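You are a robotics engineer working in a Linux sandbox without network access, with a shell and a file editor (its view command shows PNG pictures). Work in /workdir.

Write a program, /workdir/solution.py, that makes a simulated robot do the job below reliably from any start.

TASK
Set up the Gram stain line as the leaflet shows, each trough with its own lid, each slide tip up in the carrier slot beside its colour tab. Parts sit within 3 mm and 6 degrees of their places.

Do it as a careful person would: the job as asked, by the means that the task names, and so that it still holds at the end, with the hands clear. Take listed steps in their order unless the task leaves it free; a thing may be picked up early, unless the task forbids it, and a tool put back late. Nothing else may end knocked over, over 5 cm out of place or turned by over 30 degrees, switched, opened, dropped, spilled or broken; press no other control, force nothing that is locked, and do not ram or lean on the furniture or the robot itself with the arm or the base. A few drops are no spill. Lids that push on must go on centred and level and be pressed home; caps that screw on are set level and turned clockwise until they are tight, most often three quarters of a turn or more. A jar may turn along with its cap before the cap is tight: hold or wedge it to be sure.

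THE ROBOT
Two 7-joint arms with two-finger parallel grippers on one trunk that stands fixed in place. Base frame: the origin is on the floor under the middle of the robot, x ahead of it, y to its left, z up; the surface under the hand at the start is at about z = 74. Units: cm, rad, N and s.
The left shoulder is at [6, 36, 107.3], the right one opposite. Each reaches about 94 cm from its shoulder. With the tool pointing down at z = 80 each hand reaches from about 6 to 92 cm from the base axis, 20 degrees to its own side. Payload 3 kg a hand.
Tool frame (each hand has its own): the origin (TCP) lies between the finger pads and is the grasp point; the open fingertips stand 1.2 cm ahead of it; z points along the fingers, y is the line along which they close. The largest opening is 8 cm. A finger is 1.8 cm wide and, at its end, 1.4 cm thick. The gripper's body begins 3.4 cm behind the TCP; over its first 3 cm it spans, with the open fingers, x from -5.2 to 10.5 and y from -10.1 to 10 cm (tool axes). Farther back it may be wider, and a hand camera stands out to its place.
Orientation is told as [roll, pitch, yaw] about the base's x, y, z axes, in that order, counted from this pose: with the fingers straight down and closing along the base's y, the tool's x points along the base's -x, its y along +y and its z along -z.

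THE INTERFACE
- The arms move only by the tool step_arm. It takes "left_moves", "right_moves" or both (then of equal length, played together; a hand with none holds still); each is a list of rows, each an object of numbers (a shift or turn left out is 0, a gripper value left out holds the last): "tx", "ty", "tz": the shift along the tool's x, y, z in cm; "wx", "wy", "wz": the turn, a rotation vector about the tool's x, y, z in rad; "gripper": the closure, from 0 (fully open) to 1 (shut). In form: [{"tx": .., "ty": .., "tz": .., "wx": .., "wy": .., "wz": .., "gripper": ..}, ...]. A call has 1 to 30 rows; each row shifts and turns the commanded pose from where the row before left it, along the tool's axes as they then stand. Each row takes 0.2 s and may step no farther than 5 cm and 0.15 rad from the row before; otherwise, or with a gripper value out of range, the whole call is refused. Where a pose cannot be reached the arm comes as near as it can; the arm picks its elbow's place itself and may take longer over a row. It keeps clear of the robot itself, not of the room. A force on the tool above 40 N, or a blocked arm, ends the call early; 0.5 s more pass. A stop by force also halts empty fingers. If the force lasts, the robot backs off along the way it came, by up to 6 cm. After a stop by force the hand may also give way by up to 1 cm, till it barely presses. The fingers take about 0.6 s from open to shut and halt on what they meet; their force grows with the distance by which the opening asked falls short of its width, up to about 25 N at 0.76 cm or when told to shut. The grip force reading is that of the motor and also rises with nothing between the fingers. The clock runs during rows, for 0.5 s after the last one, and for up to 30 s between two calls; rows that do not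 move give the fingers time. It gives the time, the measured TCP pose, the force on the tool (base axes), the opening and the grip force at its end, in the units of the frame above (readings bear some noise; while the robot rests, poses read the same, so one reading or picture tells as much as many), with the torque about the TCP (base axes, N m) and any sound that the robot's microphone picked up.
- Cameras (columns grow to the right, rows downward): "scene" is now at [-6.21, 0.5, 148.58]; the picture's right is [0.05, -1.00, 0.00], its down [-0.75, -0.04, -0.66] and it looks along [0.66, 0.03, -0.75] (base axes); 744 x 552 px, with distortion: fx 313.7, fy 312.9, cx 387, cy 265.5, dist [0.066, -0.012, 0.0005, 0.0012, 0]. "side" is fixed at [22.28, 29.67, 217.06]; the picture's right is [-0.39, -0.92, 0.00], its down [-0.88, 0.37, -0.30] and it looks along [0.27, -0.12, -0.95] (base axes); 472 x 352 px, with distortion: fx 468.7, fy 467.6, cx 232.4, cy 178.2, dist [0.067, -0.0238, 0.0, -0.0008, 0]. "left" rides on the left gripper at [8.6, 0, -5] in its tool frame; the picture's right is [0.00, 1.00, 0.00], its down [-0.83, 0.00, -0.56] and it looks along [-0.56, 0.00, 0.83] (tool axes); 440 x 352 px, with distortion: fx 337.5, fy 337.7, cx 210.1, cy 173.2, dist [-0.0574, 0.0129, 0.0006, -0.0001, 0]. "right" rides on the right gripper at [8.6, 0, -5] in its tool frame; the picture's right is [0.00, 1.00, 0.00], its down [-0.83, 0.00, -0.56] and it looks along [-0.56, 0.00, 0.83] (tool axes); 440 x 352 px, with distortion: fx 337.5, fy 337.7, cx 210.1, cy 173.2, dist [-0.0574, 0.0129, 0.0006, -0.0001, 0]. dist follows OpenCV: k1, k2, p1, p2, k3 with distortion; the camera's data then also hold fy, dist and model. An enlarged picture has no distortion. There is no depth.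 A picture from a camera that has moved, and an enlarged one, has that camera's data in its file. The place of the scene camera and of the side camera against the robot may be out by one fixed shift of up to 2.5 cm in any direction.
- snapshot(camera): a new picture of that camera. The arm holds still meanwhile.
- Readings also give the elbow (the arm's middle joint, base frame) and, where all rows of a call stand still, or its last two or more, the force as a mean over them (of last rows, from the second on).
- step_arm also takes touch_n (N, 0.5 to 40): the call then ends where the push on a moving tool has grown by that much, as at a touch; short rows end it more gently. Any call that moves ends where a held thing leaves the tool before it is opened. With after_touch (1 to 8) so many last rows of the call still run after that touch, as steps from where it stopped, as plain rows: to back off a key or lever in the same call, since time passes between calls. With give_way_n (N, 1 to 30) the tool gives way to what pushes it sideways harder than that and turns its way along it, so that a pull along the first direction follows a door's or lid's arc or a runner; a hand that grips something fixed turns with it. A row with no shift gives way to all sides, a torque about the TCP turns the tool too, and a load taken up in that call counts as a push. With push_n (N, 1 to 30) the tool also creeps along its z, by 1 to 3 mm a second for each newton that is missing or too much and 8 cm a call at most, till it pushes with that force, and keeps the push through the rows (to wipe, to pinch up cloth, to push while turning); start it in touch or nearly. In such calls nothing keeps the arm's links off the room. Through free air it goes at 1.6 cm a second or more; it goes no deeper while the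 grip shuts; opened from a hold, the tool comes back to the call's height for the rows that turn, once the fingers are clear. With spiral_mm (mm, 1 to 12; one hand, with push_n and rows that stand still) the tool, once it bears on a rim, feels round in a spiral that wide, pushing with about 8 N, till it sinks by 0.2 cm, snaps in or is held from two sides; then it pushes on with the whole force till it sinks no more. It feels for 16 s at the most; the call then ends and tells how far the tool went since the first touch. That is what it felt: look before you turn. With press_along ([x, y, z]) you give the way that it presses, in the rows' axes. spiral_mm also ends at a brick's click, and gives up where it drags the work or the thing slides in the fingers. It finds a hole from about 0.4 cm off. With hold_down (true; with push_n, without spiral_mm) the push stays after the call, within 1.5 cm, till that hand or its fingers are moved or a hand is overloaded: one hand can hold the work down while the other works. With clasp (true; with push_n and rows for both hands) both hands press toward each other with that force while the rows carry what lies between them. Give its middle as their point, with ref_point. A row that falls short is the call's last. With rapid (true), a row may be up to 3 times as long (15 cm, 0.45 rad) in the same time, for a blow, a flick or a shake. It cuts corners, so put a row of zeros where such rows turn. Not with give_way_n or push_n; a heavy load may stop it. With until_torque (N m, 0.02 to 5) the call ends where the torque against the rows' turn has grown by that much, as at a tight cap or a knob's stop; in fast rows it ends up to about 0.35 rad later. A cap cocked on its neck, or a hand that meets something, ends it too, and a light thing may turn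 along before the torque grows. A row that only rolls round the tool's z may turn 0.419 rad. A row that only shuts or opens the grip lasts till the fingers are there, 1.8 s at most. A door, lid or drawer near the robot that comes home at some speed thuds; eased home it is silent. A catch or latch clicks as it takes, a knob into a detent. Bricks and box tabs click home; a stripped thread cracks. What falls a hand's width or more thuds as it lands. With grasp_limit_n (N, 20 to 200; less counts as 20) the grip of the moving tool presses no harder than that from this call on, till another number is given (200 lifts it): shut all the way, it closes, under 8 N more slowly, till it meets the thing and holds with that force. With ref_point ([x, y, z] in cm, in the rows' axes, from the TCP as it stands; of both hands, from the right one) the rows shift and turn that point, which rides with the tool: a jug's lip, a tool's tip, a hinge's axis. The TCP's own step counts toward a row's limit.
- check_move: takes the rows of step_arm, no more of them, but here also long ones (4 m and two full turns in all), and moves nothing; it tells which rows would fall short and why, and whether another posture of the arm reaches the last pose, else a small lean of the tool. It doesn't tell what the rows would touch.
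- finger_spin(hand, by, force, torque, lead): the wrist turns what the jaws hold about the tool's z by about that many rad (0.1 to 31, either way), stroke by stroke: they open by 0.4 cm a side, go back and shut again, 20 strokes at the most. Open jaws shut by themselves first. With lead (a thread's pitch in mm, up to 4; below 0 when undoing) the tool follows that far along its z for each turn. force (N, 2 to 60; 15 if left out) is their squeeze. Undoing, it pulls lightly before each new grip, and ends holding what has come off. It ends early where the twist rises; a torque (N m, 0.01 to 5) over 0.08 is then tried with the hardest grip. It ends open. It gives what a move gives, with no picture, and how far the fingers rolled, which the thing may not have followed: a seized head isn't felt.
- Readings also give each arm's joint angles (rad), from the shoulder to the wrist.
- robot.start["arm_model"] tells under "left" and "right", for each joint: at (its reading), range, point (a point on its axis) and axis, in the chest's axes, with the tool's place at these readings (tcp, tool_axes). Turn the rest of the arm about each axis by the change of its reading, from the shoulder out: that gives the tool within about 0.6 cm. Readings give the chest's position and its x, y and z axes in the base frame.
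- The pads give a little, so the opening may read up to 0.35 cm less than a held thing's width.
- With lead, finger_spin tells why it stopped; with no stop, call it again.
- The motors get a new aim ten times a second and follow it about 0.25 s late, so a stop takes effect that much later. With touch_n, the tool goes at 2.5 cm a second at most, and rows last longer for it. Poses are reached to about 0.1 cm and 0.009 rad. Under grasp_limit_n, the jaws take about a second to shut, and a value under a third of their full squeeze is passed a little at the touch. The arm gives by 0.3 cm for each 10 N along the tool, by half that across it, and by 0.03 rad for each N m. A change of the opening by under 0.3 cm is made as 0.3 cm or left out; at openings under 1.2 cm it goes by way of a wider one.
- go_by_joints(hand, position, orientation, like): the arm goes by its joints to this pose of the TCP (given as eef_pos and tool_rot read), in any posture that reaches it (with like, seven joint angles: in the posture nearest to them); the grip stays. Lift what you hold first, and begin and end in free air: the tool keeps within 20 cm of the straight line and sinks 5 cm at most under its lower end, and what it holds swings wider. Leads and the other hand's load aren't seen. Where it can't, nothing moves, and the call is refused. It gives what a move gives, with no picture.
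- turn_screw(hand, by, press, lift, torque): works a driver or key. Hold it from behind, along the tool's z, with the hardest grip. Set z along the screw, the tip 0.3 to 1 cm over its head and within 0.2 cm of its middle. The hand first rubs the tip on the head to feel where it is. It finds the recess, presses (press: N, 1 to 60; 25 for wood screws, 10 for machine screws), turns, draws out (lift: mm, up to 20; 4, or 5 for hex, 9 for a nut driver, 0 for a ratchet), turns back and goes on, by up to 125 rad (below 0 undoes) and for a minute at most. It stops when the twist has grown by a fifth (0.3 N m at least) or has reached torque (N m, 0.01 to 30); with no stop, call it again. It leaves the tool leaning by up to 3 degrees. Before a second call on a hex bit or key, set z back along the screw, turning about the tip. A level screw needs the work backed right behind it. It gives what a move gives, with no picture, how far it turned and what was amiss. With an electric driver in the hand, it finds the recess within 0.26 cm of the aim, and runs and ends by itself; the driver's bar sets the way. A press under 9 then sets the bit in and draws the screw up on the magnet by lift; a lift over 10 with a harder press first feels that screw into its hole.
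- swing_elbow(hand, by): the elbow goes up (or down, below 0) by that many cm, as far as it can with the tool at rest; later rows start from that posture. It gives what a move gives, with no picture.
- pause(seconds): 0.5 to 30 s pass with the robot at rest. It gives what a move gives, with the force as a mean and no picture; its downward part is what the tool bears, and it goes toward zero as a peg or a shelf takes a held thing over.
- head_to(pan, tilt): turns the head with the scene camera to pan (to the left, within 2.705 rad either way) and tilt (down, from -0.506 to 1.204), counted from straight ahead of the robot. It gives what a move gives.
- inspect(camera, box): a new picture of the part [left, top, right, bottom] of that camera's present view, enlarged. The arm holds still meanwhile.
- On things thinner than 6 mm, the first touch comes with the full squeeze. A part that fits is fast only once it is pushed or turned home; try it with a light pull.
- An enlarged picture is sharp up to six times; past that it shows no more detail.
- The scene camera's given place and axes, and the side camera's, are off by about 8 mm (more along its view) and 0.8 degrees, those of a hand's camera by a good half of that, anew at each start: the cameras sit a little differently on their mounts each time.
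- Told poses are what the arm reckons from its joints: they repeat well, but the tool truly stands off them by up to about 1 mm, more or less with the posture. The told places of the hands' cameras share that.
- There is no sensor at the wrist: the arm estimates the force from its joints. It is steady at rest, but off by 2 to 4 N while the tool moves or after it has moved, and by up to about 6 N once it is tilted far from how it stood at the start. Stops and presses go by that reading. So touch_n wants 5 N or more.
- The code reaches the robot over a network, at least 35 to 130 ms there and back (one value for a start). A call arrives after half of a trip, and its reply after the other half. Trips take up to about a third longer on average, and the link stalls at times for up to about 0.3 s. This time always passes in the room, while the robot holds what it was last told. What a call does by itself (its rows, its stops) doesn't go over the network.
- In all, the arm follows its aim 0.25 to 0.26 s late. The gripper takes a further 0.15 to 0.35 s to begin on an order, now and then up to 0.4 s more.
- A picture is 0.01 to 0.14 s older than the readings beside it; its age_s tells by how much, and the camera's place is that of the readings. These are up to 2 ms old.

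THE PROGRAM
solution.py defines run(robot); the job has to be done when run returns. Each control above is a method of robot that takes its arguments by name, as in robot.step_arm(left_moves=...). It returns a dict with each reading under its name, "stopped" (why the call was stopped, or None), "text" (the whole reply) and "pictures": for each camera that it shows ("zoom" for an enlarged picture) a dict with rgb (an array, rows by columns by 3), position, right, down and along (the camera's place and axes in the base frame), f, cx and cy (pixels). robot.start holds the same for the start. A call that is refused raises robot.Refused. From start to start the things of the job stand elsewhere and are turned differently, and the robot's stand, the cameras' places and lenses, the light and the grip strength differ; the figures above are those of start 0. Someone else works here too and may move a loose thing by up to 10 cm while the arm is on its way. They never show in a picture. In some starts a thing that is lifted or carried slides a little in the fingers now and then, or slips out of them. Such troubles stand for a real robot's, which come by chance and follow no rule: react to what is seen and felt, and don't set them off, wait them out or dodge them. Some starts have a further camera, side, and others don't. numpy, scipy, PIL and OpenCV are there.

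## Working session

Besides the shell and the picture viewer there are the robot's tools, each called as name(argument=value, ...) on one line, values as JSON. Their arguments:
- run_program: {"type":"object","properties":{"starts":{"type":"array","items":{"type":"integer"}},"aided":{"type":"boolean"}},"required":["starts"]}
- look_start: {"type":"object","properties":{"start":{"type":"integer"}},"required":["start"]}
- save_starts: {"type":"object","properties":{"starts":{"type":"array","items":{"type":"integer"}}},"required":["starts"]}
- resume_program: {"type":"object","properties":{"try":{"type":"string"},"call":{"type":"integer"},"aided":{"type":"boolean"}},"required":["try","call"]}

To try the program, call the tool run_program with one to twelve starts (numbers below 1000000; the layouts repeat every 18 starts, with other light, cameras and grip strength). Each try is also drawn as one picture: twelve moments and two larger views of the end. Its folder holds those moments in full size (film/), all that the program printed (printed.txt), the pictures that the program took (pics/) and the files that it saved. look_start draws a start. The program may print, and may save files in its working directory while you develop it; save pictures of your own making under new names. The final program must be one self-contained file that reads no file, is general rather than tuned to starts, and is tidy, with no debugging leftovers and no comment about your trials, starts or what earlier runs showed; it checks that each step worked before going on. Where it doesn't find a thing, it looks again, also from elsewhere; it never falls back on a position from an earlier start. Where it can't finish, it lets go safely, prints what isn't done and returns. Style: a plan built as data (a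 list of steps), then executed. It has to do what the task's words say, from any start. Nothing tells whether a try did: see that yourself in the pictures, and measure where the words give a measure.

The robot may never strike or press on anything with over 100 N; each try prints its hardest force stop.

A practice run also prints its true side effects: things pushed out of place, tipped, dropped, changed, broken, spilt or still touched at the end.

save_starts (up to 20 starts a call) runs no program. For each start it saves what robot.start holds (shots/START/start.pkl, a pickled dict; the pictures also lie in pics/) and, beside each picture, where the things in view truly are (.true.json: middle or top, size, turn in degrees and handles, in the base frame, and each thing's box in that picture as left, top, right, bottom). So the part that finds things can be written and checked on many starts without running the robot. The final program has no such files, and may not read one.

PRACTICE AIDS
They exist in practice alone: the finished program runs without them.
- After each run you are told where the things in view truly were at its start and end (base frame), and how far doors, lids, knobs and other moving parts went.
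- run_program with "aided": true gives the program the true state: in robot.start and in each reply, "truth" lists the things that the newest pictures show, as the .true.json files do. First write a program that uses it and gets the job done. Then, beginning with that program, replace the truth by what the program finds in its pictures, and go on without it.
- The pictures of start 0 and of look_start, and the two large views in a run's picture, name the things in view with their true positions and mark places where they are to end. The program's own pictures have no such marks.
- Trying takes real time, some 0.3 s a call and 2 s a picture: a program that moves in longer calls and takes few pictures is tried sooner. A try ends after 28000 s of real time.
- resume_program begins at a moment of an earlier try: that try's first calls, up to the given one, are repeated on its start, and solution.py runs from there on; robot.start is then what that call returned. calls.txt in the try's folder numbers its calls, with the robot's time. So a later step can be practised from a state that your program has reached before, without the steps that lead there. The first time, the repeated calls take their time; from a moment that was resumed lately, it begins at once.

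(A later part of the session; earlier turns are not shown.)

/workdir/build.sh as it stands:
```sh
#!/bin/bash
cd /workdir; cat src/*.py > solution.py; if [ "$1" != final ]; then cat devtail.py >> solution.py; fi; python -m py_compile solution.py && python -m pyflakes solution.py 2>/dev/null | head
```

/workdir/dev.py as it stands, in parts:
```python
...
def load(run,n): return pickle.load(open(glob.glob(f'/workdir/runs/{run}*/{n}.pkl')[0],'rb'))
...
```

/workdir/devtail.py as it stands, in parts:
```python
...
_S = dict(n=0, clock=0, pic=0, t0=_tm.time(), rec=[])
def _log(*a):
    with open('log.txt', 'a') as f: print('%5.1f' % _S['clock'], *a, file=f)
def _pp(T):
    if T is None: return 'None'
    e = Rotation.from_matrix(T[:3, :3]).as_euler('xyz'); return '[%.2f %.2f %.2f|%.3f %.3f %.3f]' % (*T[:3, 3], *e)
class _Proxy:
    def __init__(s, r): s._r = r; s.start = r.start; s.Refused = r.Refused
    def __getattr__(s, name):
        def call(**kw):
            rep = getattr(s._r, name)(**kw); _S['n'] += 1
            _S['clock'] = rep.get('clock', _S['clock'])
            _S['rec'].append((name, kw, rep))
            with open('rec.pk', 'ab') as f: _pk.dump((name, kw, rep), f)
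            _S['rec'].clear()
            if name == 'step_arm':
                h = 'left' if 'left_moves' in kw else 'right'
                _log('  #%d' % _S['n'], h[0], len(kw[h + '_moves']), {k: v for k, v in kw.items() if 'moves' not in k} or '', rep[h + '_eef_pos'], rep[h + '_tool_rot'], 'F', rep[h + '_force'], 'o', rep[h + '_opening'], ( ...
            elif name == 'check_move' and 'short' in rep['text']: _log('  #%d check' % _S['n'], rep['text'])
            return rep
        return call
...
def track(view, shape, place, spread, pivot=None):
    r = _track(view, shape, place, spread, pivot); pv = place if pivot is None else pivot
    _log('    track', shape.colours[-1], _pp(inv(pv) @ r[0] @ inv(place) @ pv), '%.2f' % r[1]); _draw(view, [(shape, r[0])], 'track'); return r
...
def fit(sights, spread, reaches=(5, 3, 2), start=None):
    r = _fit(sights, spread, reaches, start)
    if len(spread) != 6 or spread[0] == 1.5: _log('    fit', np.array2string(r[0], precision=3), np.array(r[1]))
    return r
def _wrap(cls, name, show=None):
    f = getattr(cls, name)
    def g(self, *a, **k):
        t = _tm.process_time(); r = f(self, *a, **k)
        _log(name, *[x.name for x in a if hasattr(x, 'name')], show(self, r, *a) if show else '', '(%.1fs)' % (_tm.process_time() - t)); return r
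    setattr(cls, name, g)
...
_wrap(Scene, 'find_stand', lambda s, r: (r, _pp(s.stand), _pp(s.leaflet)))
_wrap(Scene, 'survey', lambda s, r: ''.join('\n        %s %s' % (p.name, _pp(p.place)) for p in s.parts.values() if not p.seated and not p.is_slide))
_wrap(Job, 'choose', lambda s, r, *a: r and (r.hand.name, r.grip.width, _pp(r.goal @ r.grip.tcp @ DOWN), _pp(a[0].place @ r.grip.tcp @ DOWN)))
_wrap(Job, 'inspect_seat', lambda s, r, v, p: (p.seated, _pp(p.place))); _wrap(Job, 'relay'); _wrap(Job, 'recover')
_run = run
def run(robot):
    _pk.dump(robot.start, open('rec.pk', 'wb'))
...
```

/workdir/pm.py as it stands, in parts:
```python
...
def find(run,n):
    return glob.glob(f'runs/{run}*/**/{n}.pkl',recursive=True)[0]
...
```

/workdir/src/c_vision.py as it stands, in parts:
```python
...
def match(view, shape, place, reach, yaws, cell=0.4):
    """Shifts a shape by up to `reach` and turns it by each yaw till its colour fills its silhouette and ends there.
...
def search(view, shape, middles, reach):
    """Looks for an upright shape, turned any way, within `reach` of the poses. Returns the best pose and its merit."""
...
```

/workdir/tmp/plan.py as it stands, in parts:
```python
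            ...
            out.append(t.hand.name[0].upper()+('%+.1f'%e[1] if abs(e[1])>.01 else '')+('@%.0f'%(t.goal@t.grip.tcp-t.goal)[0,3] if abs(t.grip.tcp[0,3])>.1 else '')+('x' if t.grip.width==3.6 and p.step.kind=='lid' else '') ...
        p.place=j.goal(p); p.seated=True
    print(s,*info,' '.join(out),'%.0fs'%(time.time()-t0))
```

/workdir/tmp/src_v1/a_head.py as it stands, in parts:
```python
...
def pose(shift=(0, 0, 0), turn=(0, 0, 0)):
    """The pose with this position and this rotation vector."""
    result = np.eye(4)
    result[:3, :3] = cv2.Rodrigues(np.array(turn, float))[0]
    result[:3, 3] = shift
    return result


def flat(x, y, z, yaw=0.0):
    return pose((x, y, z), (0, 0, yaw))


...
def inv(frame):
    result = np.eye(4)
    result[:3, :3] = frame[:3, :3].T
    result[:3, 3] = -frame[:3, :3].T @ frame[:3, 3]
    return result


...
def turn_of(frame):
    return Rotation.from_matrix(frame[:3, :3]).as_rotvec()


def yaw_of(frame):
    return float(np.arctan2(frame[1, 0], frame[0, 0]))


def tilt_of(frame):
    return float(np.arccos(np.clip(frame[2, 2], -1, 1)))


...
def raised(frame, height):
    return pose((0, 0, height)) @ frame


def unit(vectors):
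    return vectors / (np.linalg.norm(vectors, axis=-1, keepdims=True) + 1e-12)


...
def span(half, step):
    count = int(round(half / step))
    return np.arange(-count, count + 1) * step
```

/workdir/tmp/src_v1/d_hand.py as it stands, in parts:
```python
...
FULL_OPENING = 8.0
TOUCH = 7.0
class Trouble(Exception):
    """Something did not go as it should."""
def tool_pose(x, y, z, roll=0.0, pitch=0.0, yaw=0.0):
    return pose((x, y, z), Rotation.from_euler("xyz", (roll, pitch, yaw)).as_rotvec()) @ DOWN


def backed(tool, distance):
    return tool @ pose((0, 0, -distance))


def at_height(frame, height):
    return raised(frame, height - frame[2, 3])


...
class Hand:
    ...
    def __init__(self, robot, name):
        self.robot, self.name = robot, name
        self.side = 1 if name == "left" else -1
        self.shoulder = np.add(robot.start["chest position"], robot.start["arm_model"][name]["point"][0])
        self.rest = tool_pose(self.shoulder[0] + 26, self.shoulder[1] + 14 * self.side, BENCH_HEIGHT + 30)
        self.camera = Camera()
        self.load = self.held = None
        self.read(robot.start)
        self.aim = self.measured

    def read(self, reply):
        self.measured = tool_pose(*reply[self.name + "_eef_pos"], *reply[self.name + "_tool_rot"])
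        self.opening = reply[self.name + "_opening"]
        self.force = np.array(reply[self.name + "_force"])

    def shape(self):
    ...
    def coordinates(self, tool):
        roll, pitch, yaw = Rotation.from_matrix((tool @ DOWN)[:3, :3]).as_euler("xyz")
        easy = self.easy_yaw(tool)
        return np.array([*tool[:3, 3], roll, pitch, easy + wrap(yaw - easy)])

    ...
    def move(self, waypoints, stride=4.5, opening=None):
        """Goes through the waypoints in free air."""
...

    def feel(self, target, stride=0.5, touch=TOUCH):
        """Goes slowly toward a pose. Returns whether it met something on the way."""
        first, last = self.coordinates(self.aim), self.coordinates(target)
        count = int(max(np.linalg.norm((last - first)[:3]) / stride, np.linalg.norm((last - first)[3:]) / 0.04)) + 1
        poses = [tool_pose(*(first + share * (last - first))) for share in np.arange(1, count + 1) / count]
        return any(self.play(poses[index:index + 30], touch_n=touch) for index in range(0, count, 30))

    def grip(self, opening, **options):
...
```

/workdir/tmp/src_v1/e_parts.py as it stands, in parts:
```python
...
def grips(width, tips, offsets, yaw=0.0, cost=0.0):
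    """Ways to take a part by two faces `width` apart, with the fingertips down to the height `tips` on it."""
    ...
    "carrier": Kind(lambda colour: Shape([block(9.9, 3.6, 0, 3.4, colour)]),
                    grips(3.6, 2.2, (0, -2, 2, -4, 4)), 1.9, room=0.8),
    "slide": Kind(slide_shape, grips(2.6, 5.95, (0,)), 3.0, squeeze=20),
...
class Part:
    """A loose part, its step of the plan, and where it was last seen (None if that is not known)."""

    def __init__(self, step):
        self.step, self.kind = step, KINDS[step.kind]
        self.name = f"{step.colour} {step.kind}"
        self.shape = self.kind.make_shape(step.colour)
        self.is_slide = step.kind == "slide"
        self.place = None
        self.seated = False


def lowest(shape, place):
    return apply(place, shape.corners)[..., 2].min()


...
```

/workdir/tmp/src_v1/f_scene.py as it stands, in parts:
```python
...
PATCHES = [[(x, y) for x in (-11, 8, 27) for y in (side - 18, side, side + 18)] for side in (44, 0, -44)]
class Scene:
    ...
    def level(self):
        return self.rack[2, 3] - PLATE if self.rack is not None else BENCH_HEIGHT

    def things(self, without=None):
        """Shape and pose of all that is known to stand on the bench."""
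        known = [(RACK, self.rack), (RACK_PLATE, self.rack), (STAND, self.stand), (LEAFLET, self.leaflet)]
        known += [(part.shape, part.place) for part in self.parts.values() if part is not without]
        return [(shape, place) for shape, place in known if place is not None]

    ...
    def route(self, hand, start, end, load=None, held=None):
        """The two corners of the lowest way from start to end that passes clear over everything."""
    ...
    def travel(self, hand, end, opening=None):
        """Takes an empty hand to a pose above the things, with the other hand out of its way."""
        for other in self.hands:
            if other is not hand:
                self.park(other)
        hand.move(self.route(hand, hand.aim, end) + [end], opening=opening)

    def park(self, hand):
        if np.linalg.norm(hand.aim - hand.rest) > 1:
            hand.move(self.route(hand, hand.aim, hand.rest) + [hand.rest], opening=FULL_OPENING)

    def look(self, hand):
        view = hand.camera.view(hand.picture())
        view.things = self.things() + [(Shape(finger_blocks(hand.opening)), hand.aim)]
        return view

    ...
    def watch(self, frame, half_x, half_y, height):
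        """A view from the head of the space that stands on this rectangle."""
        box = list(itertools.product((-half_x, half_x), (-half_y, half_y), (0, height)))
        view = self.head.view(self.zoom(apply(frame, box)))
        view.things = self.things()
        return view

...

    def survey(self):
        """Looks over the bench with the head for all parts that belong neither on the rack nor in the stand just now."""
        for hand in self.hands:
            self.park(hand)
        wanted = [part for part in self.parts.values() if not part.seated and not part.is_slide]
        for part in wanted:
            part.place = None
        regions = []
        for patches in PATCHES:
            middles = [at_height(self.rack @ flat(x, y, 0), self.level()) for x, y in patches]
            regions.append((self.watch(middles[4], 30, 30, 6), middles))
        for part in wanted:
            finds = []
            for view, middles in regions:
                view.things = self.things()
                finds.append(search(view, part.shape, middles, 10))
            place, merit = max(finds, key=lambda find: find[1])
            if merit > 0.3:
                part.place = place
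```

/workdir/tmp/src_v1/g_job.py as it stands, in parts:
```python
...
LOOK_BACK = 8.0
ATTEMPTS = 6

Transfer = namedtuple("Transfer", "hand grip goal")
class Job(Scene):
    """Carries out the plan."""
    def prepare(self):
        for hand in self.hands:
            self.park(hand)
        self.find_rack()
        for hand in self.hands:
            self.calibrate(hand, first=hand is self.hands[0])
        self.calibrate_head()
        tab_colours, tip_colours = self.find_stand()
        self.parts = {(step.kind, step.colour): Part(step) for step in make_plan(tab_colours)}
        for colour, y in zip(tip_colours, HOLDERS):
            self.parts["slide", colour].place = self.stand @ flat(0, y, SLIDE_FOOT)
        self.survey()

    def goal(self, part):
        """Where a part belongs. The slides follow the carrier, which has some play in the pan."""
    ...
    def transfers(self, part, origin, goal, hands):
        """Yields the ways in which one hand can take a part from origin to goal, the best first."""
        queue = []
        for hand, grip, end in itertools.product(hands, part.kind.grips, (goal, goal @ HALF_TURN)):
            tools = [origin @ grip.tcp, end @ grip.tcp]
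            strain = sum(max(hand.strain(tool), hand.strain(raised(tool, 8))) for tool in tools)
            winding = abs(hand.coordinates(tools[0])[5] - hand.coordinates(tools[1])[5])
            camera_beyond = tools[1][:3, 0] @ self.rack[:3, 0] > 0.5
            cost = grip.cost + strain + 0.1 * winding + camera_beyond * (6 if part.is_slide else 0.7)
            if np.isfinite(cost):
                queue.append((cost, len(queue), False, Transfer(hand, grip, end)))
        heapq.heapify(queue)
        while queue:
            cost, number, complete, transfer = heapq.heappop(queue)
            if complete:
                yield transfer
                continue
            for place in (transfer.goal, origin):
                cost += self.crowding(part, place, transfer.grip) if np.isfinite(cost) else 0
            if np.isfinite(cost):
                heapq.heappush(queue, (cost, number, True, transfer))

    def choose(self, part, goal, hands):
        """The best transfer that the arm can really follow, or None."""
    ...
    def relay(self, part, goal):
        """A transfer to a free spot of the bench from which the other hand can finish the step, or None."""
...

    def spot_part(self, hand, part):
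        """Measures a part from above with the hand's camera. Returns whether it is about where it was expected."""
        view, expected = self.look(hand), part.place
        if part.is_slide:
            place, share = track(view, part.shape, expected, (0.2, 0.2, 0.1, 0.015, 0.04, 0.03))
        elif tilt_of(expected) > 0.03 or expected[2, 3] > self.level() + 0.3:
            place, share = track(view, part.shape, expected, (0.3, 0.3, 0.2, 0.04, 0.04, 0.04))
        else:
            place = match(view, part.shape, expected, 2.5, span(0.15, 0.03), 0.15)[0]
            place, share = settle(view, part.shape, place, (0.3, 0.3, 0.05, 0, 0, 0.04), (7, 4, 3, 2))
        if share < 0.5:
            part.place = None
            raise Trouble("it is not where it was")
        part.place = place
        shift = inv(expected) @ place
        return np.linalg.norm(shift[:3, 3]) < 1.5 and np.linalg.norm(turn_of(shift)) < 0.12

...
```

```bash
cd /workdir; python - <<'E'
def sub(f,a,b,n=1):
    s=open(f).read(); assert s.count(a)>=1,(f,a); open(f,'w').write(s.replace(a,b) if n==0 else s.replace(a,b,n))
D='src/d_hand.py'; E='src/e_parts.py'; F='src/f_scene.py'
sub(D,'''        self.load = self.held = None
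''','''        self.load = self.held = self.bias = self.origin = None
''')
sub(D,'''        self.force = np.array(reply[self.name + "_force"])
''','''        self.elbow = np.array(reply[self.name + "_elbow"])
''')
sub(D,'''    def feel(self, target, stride=0.5, touch=TOUCH):
        """Goes slowly toward a pose. Returns whether it met something on the way."""
        first, last = self.coordinates(self.aim), self.coordinates(target)
        count = int(max(np.linalg.norm((last - first)[:3]) / stride, np.linalg.norm((last - first)[3:]) / 0.04)) + 1
        poses = [tool_pose(*(first + share * (last - first))) for share in np.arange(1, count + 1) / count]
        return any(self.play(poses[index:index + 30], touch_n=touch) for index in range(0, count, 30))
''','''    def feel(self, waypoints, stride=0.5, touch=TOUCH):
        """Goes slowly through the waypoints. Returns whether it met something on the way."""
        corners, poses = [self.coordinates(tool) for tool in [self.aim] + waypoints], []
        for first, last in zip(corners, corners[1:]):
            count = int(max(np.linalg.norm((last - first)[:3]) / stride, np.linalg.norm((last - first)[3:]) / 0.04)) + 1
            poses += [tool_pose(*(first + share * (last - first))) for share in np.arange(1, count + 1) / count]
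        return any(self.play(poses[index:index + 30], touch_n=touch) for index in range(0, len(poses), 30))

    def feel_round(self):
        """Presses the load down lightly and feels in a spiral for the way in."""
        self.read(self.robot.step_arm(**{self.name + "_moves": [{}, {}]}, push_n=10, spiral_mm=5,
                                      press_along=[-float(share) for share in self.aim[2, :3]]))
        self.aim = self.measured

    def raise_elbow(self):
        """The elbow drifts to one side as the arm works, till a joint runs out of range. This swings it up again."""
        ahead, elbow = unit((backed(self.aim, 20.7)[:3, 3] - self.shoulder)[:2]), self.elbow - self.shoulder
        if abs(ahead[0] * elbow[1] - ahead[1] * elbow[0]) > 8:
            self.read(self.robot.swing_elbow(hand=self.name, by=40))
''')
sub(E,'''                    grips(3.6, 2.2, (0, -2, 2, -4, 4)), 1.9, room=0.8),''','''                    grips(3.6, 2.2, (0, -2, 2, -4, 4)) + grips(3.6, 2.65, (0, -2, 2, -4, 4), cost=1), 1.9, room=0.8),''')
sub(E,'''        self.place = None
        self.seated = False
''','''        self.place = None
        self.lost = False
        self.seated = False
        self.tried = []
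''')
sub(E,'''"""A loose part, its step of the plan, and where it was last seen (None if that is not known)."""''','''"""A loose part and its step of the plan. `place` is where it was last seen, and None while it is in a hand."""''')
sub(F,'''        hand.move(self.route(hand, hand.aim, end) + [end], opening=opening)

''','''        hand.move(self.route(hand, hand.aim, end) + [end], opening=opening)
        hand.raise_elbow()

''')
sub(F,'''            hand.move(self.route(hand, hand.aim, hand.rest) + [hand.rest], opening=FULL_OPENING)
''','''            hand.move(self.route(hand, hand.aim, hand.rest) + [hand.rest], opening=FULL_OPENING)
            hand.raise_elbow()
''')
s=open(F).read(); s=s[:s.index('    def survey(self):')]+'''    def survey(self, wanted):
        """Looks over the whole bench with the head for parts that stand upright on it."""
        regions = []
        for patches in PATCHES:
            middles = [at_height(self.rack @ flat(x, y, 0), self.level()) for x, y in patches]
            regions.append((self.watch(middles[4], 30, 30, 6), middles))
        for part in wanted:
            finds = []
            for view, middles in regions:
                view.things = self.things(part)
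                finds.append(search(view, part.shape, middles, 10))
            place, merit = max(finds, key=lambda find: find[1])
            part.lost = merit < 0.3
            if not part.lost:
                part.place = place

    def find_again(self, part):
        """Looks for a part round the place where it was last seen, and failing that everywhere."""
        for hand in self.hands:
            self.park(hand)
        if part.place is not None:
            middle = flat(*part.place[:2, 3], self.level())
            view = self.watch(middle, 20, 20, 8)
            view.things = self.things(part)
            place, merit = search(view, part.shape, [middle], 14)
            if merit > 0.45:
                part.place, part.lost = place, False
                return
        self.survey([part])
        if part.lost:
            raise Trouble("it was not found")
'''
open(F,'w').write(s)
G='src/g_job.py'
s=open(G).read()
s=s.replace('''        self.survey()

    def goal''','''        self.survey([part for part in self.parts.values() if not part.is_slide])

    def goal''')
s=s.replace('''            cost = grip.cost + strain + 0.1 * winding + camera_beyond * (6 if part.is_slide else 0.7)
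''','''            cost = grip.cost + strain + 0.1 * winding + camera_beyond * (6 if part.is_slide else 0.7)
            cost += 0.3 * sum(earlier is grip for earlier in part.tried)
''')
s=s[:s.index('    def spot_part(')]+'''    def measure(self, view, part, expected, reach):
        """The pose of a part that lies within `reach` of where it is expected."""
        if part.is_slide:
            place, share = track(view, part.shape, expected, (0.2, 0.2, 0.1, 0.015, 0.04, 0.03))
        elif tilt_of(expected) > 0.03 or expected[2, 3] > self.level() + 0.3:
            place, share = track(view, part.shape, expected, (0.3, 0.3, 0.2, 0.04, 0.04, 0.04))
        else:
            place = at_height(flat(*expected[:3, 3], yaw_of(expected)), self.level())
            if reach > 1:
                place = match(view, part.shape, place, reach, span(0.15, 0.03), 0.15)[0]
            place, share = track(view, part.shape, place, (0.3, 0.3, 0.06, 0.002, 0.002, 0.03))
        if share < 0.5:
            part.lost = True
            raise Trouble("it is not where it was")
        return place

    def pick(self, hand, part, grip):
        """Takes hold of a part. Returns False if it has been moved so far that the grip must be chosen anew."""
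        self.travel(hand, backed(part.place @ grip.tcp, LOOK_BACK), grip.width + part.kind.room)
        expected, part.place = part.place, self.measure(self.look(hand), part, part.place, 2.5)
        shift = inv(expected) @ part.place
        if np.linalg.norm(shift[:3, 3]) > 1.5 or np.linalg.norm(turn_of(shift)) > 0.12:
            return False
        tool = part.place @ grip.tcp
        if hand.feel([backed(tool, LOOK_BACK - 1.5), tool]):
            if np.linalg.norm(hand.aim[:3, 3] - tool[:3, 3]) > 0.5:
                raise Trouble("the hand met something on its way down")
            hand.move([backed(hand.aim, 0.2)])
        hand.grip(0, grasp_limit_n=part.kind.squeeze)
        if not max(grip.width - 0.45, 0.1) < hand.opening < grip.width + 0.3:
            raise Trouble("the fingers did not close on it")
        view = self.look(hand)
        hand.origin = self.measure(view, part, part.place, 0)
        hand.held = inv(hand.aim) @ hand.origin
        hand.bias = inv(track(view, part.shape, hand.origin, HOLD_SPREAD, hand.aim)[0]) @ hand.origin
        hand.load, part.place, part.seated = part, None, False
        return True

    def check_hold(self, hand):
        """Measures how the load has shifted in the fingers. Returns the view, in which the load is now known."""
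        view, shape = self.look(hand), hand.load.shape
        for scale in (1, 3):
            spread = np.multiply(HOLD_SPREAD, (scale, 1, scale, 1, scale, 1))
            place, share = track(view, shape, hand.aim @ hand.held @ inv(hand.bias), spread, hand.aim)
            if share > 0.55:
                hand.held = inv(hand.aim) @ place @ hand.bias
                view.things.append((shape, place))
                return view
        raise Trouble("it is not seen in the hand")

    def drift(self, view, part):
        """How far what is to bear a part is seen to stand from its reckoned place, as a motion in the base frame."""
        pivot = pose(self.goal(part)[:3, 3])
        if part.is_slide:
            carrier = self.parts[part.step.after]
            bearers, spread = [(carrier.shape, carrier.place)], (0.2, 0.25, 0.05, 0.02)
        else:
            bearers, spread = [(RACK, self.rack)], (0.15, 0.15, 0.05, 0.002)
            bearers += [(other.shape, other.place) for other in self.parts.values() if other.seated
                        and other is not part and other.step.kind in ("trough", "drip pan")]
        values, _ = fit([(view, shape, lambda v, place=place: (view.pose, pivot @ flat(*v) @ inv(pivot) @ place))
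                         for shape, place in bearers], spread, (10, 6, 3, 2))
        return pivot @ flat(*values) @ inv(pivot)

    def carry(self, hand, goal):
        """Carries the load to above a pose, and looks how it has fared."""
        corners = self.route(hand, hand.aim, goal @ inv(hand.held), hand.load, hand.held)
        hand.move(corners, 3.5)
        self.check_hold(hand)
        return at_height(goal, (corners[1] @ hand.held)[2, 3])

    def insert(self, hand, goal):
        """Lowers the load into its seat, lined up with what the hand's camera shows of both."""
        part, aside = hand.load, np.eye(4)
        hover = part.kind.entry + 0.7
        if hand.feel([place @ inv(hand.held) for place in (self.carry(hand, goal), raised(goal, hover))]):
            raise Trouble("it met something above its place")
        for _ in range(8):
            seat = aside @ self.drift(self.check_hold(hand), part) @ goal
            above, home = (raised(seat, height) @ inv(hand.held) for height in (hover, -0.4))
            off = inv(seat) @ hand.aim @ hand.held
            if np.linalg.norm(off[:2, 3]) > 0.3 or np.linalg.norm(turn_of(off)) > 0.025:
                hand.move([above], 1)
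                continue
            hand.feel([above, above, home], 0.25)
            if not part.is_slide and (hand.measured @ hand.held - seat)[2, 3] > 0.2:
                hand.feel_round()
                self.check_hold(hand)
            reached = hand.measured @ hand.held
            if reached[2, 3] - seat[2, 3] < 0.25 and tilt_of(reached) < 0.035:
                return
            # A part that hangs on the rim leans away from it.
            if tilt_of(reached) > 0.035:
                aside = pose((*0.25 * unit(reached[:2, 2]), 0)) @ aside
            hand.move([raised(hand.aim, hover + seat[2, 3] - lowest(part.shape, reached))], 1)
        raise Trouble("it does not go into its place")

    def set_down(self, hand, goal):
        """Carries the load to a pose, and lowers it there till it stands."""
        if not hand.feel([place @ inv(hand.held) for place in (self.carry(hand, goal), raised(goal, 0.8))]):
            hand.feel([raised(goal, -0.3) @ inv(hand.held)], 0.25)

    def release(self, hand, part):
        if hand.load is part:
            part.place, hand.load = hand.measured @ hand.held, None
        hand.grip(min(hand.opening + part.kind.room, FULL_OPENING))
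        hand.move([backed(hand.aim, LOOK_BACK)], 2.5)

    def inspect_seat(self, view, part):
        """Measures a part against its seat, and notes whether it sits there."""
        goal = self.goal(part)
        seat = self.drift(view, part) @ goal
        spread = (0.1, 0.1, 0.2, 0.02, 0.04, 0.03) if part.is_slide else (0.15, 0.15, 0.25, 0.02, 0.02, 0.02)
        place, share = track(view, part.shape, seat, spread)
        error = inv(seat) @ place
        play, lean = (0.35, 0.09) if part.is_slide or part.step.kind == "carrier" else (0.25, 0.035)
        part.lost = share < 0.5
        part.seated = (not part.lost and np.abs(error[:2, 3]).max() < play and error[2, 3] < 0.3
                       and tilt_of(error) < lean)
        if not part.seated:
            part.place = place
        elif part.step.kind == "carrier":
            part.place = goal @ flat(*error[:2, 3], 0, yaw_of(error))
        else:
            part.place = goal

    def attempt(self, part):
        """One try at bringing a part to its place, or nearer to the hand that can reach that place."""
        if part.lost:
            self.find_again(part)
        direct = self.choose(part, self.goal(part), self.hands)
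        transfer = direct or self.relay(part, self.goal(part))
        if transfer is None:
            raise Trouble("no hand can take it to its place")
        hand, grip, goal = transfer
        self.busy = hand
        if not self.pick(hand, part, grip):
            return
        part.tried.append(grip)
        if direct:
            self.insert(hand, goal)
        else:
            self.set_down(hand, goal)
        self.release(hand, part)
        if direct:
            self.inspect_seat(self.look(hand), part)

    def recover(self, hand, part):
        """After a trouble: puts back what the hand still holds, and leaves it empty and clear of the things."""
        if hand.load is part and hand.opening > 0.05:
            try:
                hand.raise_elbow()
                self.set_down(hand, hand.origin)
            except Trouble:
                if hand.opening > 0.05:
                    hand.feel([raised(hand.aim, self.level() - lowest(part.shape, hand.aim @ hand.held))])
        self.release(hand, part)
        part.lost = not part.is_slide

    def do_step(self, part):
        for _ in range(ATTEMPTS):
            self.busy = None
            try:
                self.attempt(part)
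            except Trouble as trouble:
                print(f"{part.name}: {trouble}")
                if self.busy is None:
                    return
                self.recover(self.busy, part)
            if part.seated:
                return

    def execute(self):
        self.prepare()
        for part in self.parts.values():
            if part.step.after is None or self.parts[part.step.after].seated:
                self.do_step(part)
        for hand in self.hands:
            self.park(hand)


def run(robot):
    job = Job(robot)
    job.execute()
    missing = [part.name for part in job.parts.values() if not part.seated]
    print("Not done: " + ", ".join(missing) if missing else "The stain line is set up.")
'''
s=s.replace('''ATTEMPTS = 6
''','''ATTEMPTS = 5
# How a load may shift between the pads, along and about the tool's axes.
HOLD_SPREAD = (0.3, 0.08, 0.3, 0.008, 0.05, 0.008)
''')
open(G,'w').write(s)
sub('devtail.py',"_wrap(Scene, 'survey', lambda s, r: ''.join('\\n        %s %s' % (p.name, _pp(p.place)) for p in s.parts.values() if not p.seated and not p.is_slide))","_wrap(Scene, 'survey', lambda s, r, w: ''.join('\\n        %s %s %s' % (p.name, _pp(p.place), p.lost) for p in w)); _wrap(Scene, 'find_again', lambda s, r, p: _pp(p.place))")
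sub('devtail.py',"_wrap(Job, 'relay'); _wrap(Job, 'recover')","_wrap(Job, 'relay'); _wrap(Job, 'recover')\n_wrap(Job, 'pick', lambda s, r, h, p, g: (r, _pp(h.origin), 'bias', _pp(h.bias), _true(p))); _wrap(Job, 'check_hold', lambda s, r, h: (_pp(h.aim @ h.held), _true(h.load)))\n_wrap(Job, 'release', lambda s, r, h, p: (_pp(p.place), _true(p)))")
sub('devtail.py',"            _S['rec'].append((name, kw, rep))\n","            for t in rep.get('truth', ()): _S.setdefault('T', {})[t['name']] = t\n")
sub('devtail.py',"            _S['rec'].clear()\n","")
sub('devtail.py',"            elif name == 'check_move'","            elif name == 'swing_elbow': _log('  #%d swing' % _S['n'], rep[kw['hand'] + '_elbow'], rep[kw['hand'] + '_joint angles'])\n            elif name == 'check_move'")
sub('devtail.py',"class _Proxy:","""def _true(p):
    c = p.step.colour; t = _S.get('T', {}).get({'trough': c + ' stain trough', 'lid': c + ' trough lid', 'drip pan': 'drip pan', 'carrier': 'slide carrier', 'slide': c + '-tipped slide'}[p.step.kind])
    return 'TRUE %s yaw %s tilt %s z %s' % (t['centre'], t.get('yaw'), t.get('tilt'), t.get('foot_top_z')) if t else ''
class _Proxy:""")
sub('devtail.py',"(rep['stopped'] or '')[-60:]","(rep['stopped'] or '').split('): ')[-1][:32], [k + str(v)[:80] for k, v in rep.items() if 'out of reach' in k] or ''")
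E
./build.sh; sed -i 's/p.place=j.goal(p); p.seated=True/p.place=j.goal(p); p.seated=True/' tmp/plan.py; ./py tmp/plan.py
```

```text
0 [10.  1.] 0.01 0.75 0.87 R-0.3@-3 L R L L R-0.1@-1 L L L+0.1@-5 L-0.1@-4 L L L R L L 10s
1 [  8. -14.] 0.05 0.68 0.48 R@-2 L R L@-3 L R Lx R R-0.2@-5 R-0.3@-4 R R-0.2 R-0.2 R L-0.2 R-0.1 9s
2 [13.  4.] -0.15 0.63 0.82 R L R L L R L R L+0.1@-5 R-0.2@-4 R L-0.1 L R L R 7s
3 [  9. -17.] 0.09 0.52 0.45 R L R@-2 L L R L-0.1x R@-1 L+0.1@-5 R+0.1@4 R R R R L R 9s
4 [ 14. -16.] 0.39 0.47 0.24 R R R L L R Lx R R-0.2@-5 R-0.2@-4 R R-0.1 R R L-0.1 R 7s
5 [ 12. -13.] 0.27 0.58 0.49 R@-2 L R L@-3 L-0.1@-1 R Lx R R-0.2@-5 R+0.3@4 R R-0.2 R-0.2 R L-0.2 R-0.1 8s
6 [12. -4.] -0.19 0.74 0.91 RELAY L R-0.1@-3 L L-0.3 R-0.4@-1 L+0.1x R L+0.1@-5 R-0.2@-4 L+0.4f L-0.2 L-0.2 R-0.2 L-0.1 L-0.3 7s
7 [11. -2.] 0.2 0.65 0.78 R L R L+0.1@3 L R@1 Lx L L+0.1@-5 L-0.2@-4 R R R L L R 12s
8 [12.  2.] 0.02 0.37 0.72 R R R L+0.4@3 L R Lx L L+0.1@-5 L+0.2@4 R R R R R R 8s
9 [  7. -15.] -0.0 0.6 0.51 R-0.3@-3 L@2 R L L L-0.1@-1 L R L+0.1@-5 R-0.2@-4 L L L R L L 8s
10 [ 7. -9.] -0.03 0.55 0.92 R L R L L R L@-1 R L+0.1@-5 R-0.2@-4 R R-0.1 R R L-0.1 R 7s
11 [  8. -12.] 0.04 0.65 0.6 R L R L L R Lx R L+0.1@-5 R-0.3@-4 R L-0.1 L R L R 8s
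12 [ 9. -8.] -0.26 0.63 0.41 R L R L L R L-0.1x R L+0.1@-5 R-0.2@-4 R R-0.1 R R L-0.1 R 8s
13 [  9. -11.] 0.04 0.67 0.83 R@-2 L R L@-3 L R L@1 R R-0.2@-5 R-0.3@-4 R R-0.2 R-0.2 R L-0.2 R-0.1 7s
14 [15. -9.] -0.02 0.54 0.75 R-0.3@-3 L R L L R-0.1@-1 Lx R L+0.1@-5 R-0.2@-4 L L L R L L 11s
15 [6. 1.] -0.02 0.44 0.69 R L R L@2 L R L@-1 L L+0.1@-5 L+0.2@4 R R L R L R 9s
16 [11. -5.] 0.1 0.61 0.83 R R R L L R Lx R L+0.1@-5 R-0.2@-4 R R R R L R 8s
17 [ 9. -0.] -0.23 0.63 0.78 R-0.1@-3 L R L L R L R L+0.1@-5 R-0.2@-4 R L L R L L 9s
```

```bash
cd /workdir; ./build.sh
```

```text
(no output)
```

run_program(starts=[1,2], aided=true)

```text
start 1: the program ran to its end; ended at 724 s after 391 calls; force stops 0; side effects: none; picture: runs/009_start1/film.png
truly, at the start (base frame, cm): purple stain trough middle [61.9, -39.5, 77.0], turned 87.0 degrees; purple trough lid middle [70.8, 36.0, 75.3], turned -86.0 degrees; brown stain trough middle [54.0, 20.4, 77.0], turned -74.0 degrees; brown trough lid middle [58.9, -55.7, 75.3], turned -89.0 degrees; white stain trough middle [76.2, -34.1, 77.0], turned -142.0 degrees; white trough lid middle [76.1, 21.7, 75.3], turned 66.0 degrees; red stain trough middle [52.1, 32.8, 77.0], turned -88.0 degrees; red trough lid middle [52.7, -31.7, 75.3], turned 92.0 degrees; drip pan middle [52.4, 2.0, 75.1], turned 165.0 degrees; slide carrier middle [51.1, -15.9, 75.7], turned 16.0 degrees; green-tipped slide middle [77.6, -8.8, 78.6], turned -90.0 degrees; pink-tipped slide middle [77.5, 8.0, 78.6], turned -90.0 degrees; blue-tipped slide middle [77.6, -20.0, 78.6], turned -90.0 degrees; yellow-tipped slide middle [77.3, -3.2, 78.6], turned -90.0 degrees; orange-tipped slide middle [77.5, 2.4, 78.6], turned -90.0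 degrees; white-tipped slide middle [77.3, -14.4, 78.6], turned -90.0 degrees
truly, at the end (base frame, cm): purple stain trough middle [65.2, 10.4, 77.5], turned 90.0 degrees; purple trough lid middle [65.2, 10.3, 81.1], turned -90.0 degrees; brown stain trough middle [65.1, 2.7, 77.5], turned -90.0 degrees; brown trough lid middle [65.2, 2.7, 81.1], turned -90.0 degrees; white stain trough middle [65.1, -4.8, 77.5], turned 90.0 degrees; white trough lid middle [65.1, -4.8, 81.1], turned 90.0 degrees; red stain trough middle [65.2, -12.4, 77.5], turned -90.0 degrees; red trough lid middle [65.3, -12.4, 81.1], turned 90.0 degrees; drip pan middle [65.3, -20.1, 75.6], turned -90.0 degrees; slide carrier middle [65.4, -20.0, 76.6], turned -90.0 degrees; green-tipped slide middle [61.7, -20.1, 79.1], turned -90.0 degrees; pink-tipped slide middle [63.2, -20.0, 79.1], turned -89.0 degrees; blue-tipped slide middle [64.7, -20.0, 79.1], turned -90.0 degrees; yellow-tipped slide middle [66.2, -20.1, 79.1], turned -89.0 degrees; orange-tipped slide middle [67.7, -20.0, 79.1], turned -90.0 degrees; white-tipped slide middle [69.2, -19.9, 79.1], turned -90.0 degrees
red trough: it does not go into its place
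white lid: the left arm was stopped or fell short (None)
white lid: it was not found
black carrier: it slipped out of the right hand
Not done: white lid
clock 724.2 real 950 calls 391

start 2: the program ran to its end; ended at 567 s after 320 calls; force stops 0; side effects: none; picture: runs/009_start2/film.png
truly, at the start (base frame, cm): purple stain trough middle [76.1, -40.7, 77.0], turned -20.0 degrees; purple trough lid middle [69.9, 35.4, 75.3], turned 86.0 degrees; brown stain trough middle [53.2, 25.0, 77.0], turned -94.0 degrees; brown trough lid middle [58.2, -43.9, 75.3], turned -114.0 degrees; white stain trough middle [61.9, -31.2, 77.0], turned -106.0 degrees; white trough lid middle [68.9, 26.5, 75.3], turned -86.0 degrees; red stain trough middle [48.7, 39.8, 77.0], turned 132.0 degrees; red trough lid middle [47.5, -28.5, 75.3], turned 37.0 degrees; drip pan middle [46.1, 3.1, 75.1], turned 167.0 degrees; slide carrier middle [44.8, -13.2, 75.7], turned -1.0 degrees; green-tipped slide middle [72.5, -3.8, 78.6], turned -90.0 degrees; pink-tipped slide middle [72.5, 13.0, 78.6], turned -90.0 degrees; blue-tipped slide middle [72.5, -15.0, 78.6], turned -90.0 degrees; yellow-tipped slide middle [72.3, 1.8, 78.6], turned -90.0 degrees; orange-tipped slide middle [72.5, 7.4, 78.6], turned -90.0 degrees; white-tipped slide middle [72.3, -9.4, 78.6], turned -90.0 degrees
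truly, at the end (base frame, cm): purple stain trough middle [60.2, 15.3, 77.5], turned -90.0 degrees; purple trough lid middle [60.3, 15.3, 81.1], turned 90.0 degrees; brown stain trough middle [60.2, 7.7, 77.5], turned -90.0 degrees; brown trough lid middle [60.2, 7.7, 81.1], turned -90.0 degrees; white stain trough middle [60.2, 0.1, 77.5], turned -90.0 degrees; white trough lid middle [60.2, 0.1, 81.1], turned -90.0 degrees; red stain trough middle [55.1, 29.5, 76.4], turned 118.0 degrees; red trough lid middle [47.5, -28.5, 75.3], turned 37.0 degrees; drip pan middle [60.3, -15.1, 75.6], turned 90.0 degrees; slide carrier middle [60.2, -15.1, 76.6], turned -90.0 degrees; green-tipped slide middle [56.4, -15.1, 79.1], turned -90.0 degrees; pink-tipped slide middle [57.9, -15.1, 79.1], turned -90.0 degrees; blue-tipped slide middle [59.5, -15.1, 79.1], turned -90.0 degrees; yellow-tipped slide middle [61.0, -15.1, 79.1], turned -90.0 degrees; orange-tipped slide middle [62.4, -15.1, 79.1], turned -91.0 degrees; white-tipped slide middle [64.0, -15.1, 79.1], turned -90.0 degrees
red trough: it does not go into its place
red trough: it slipped out of the left hand
red trough: it was not found
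Not done: red trough, red lid
clock 567.5 real 728 calls 320
```

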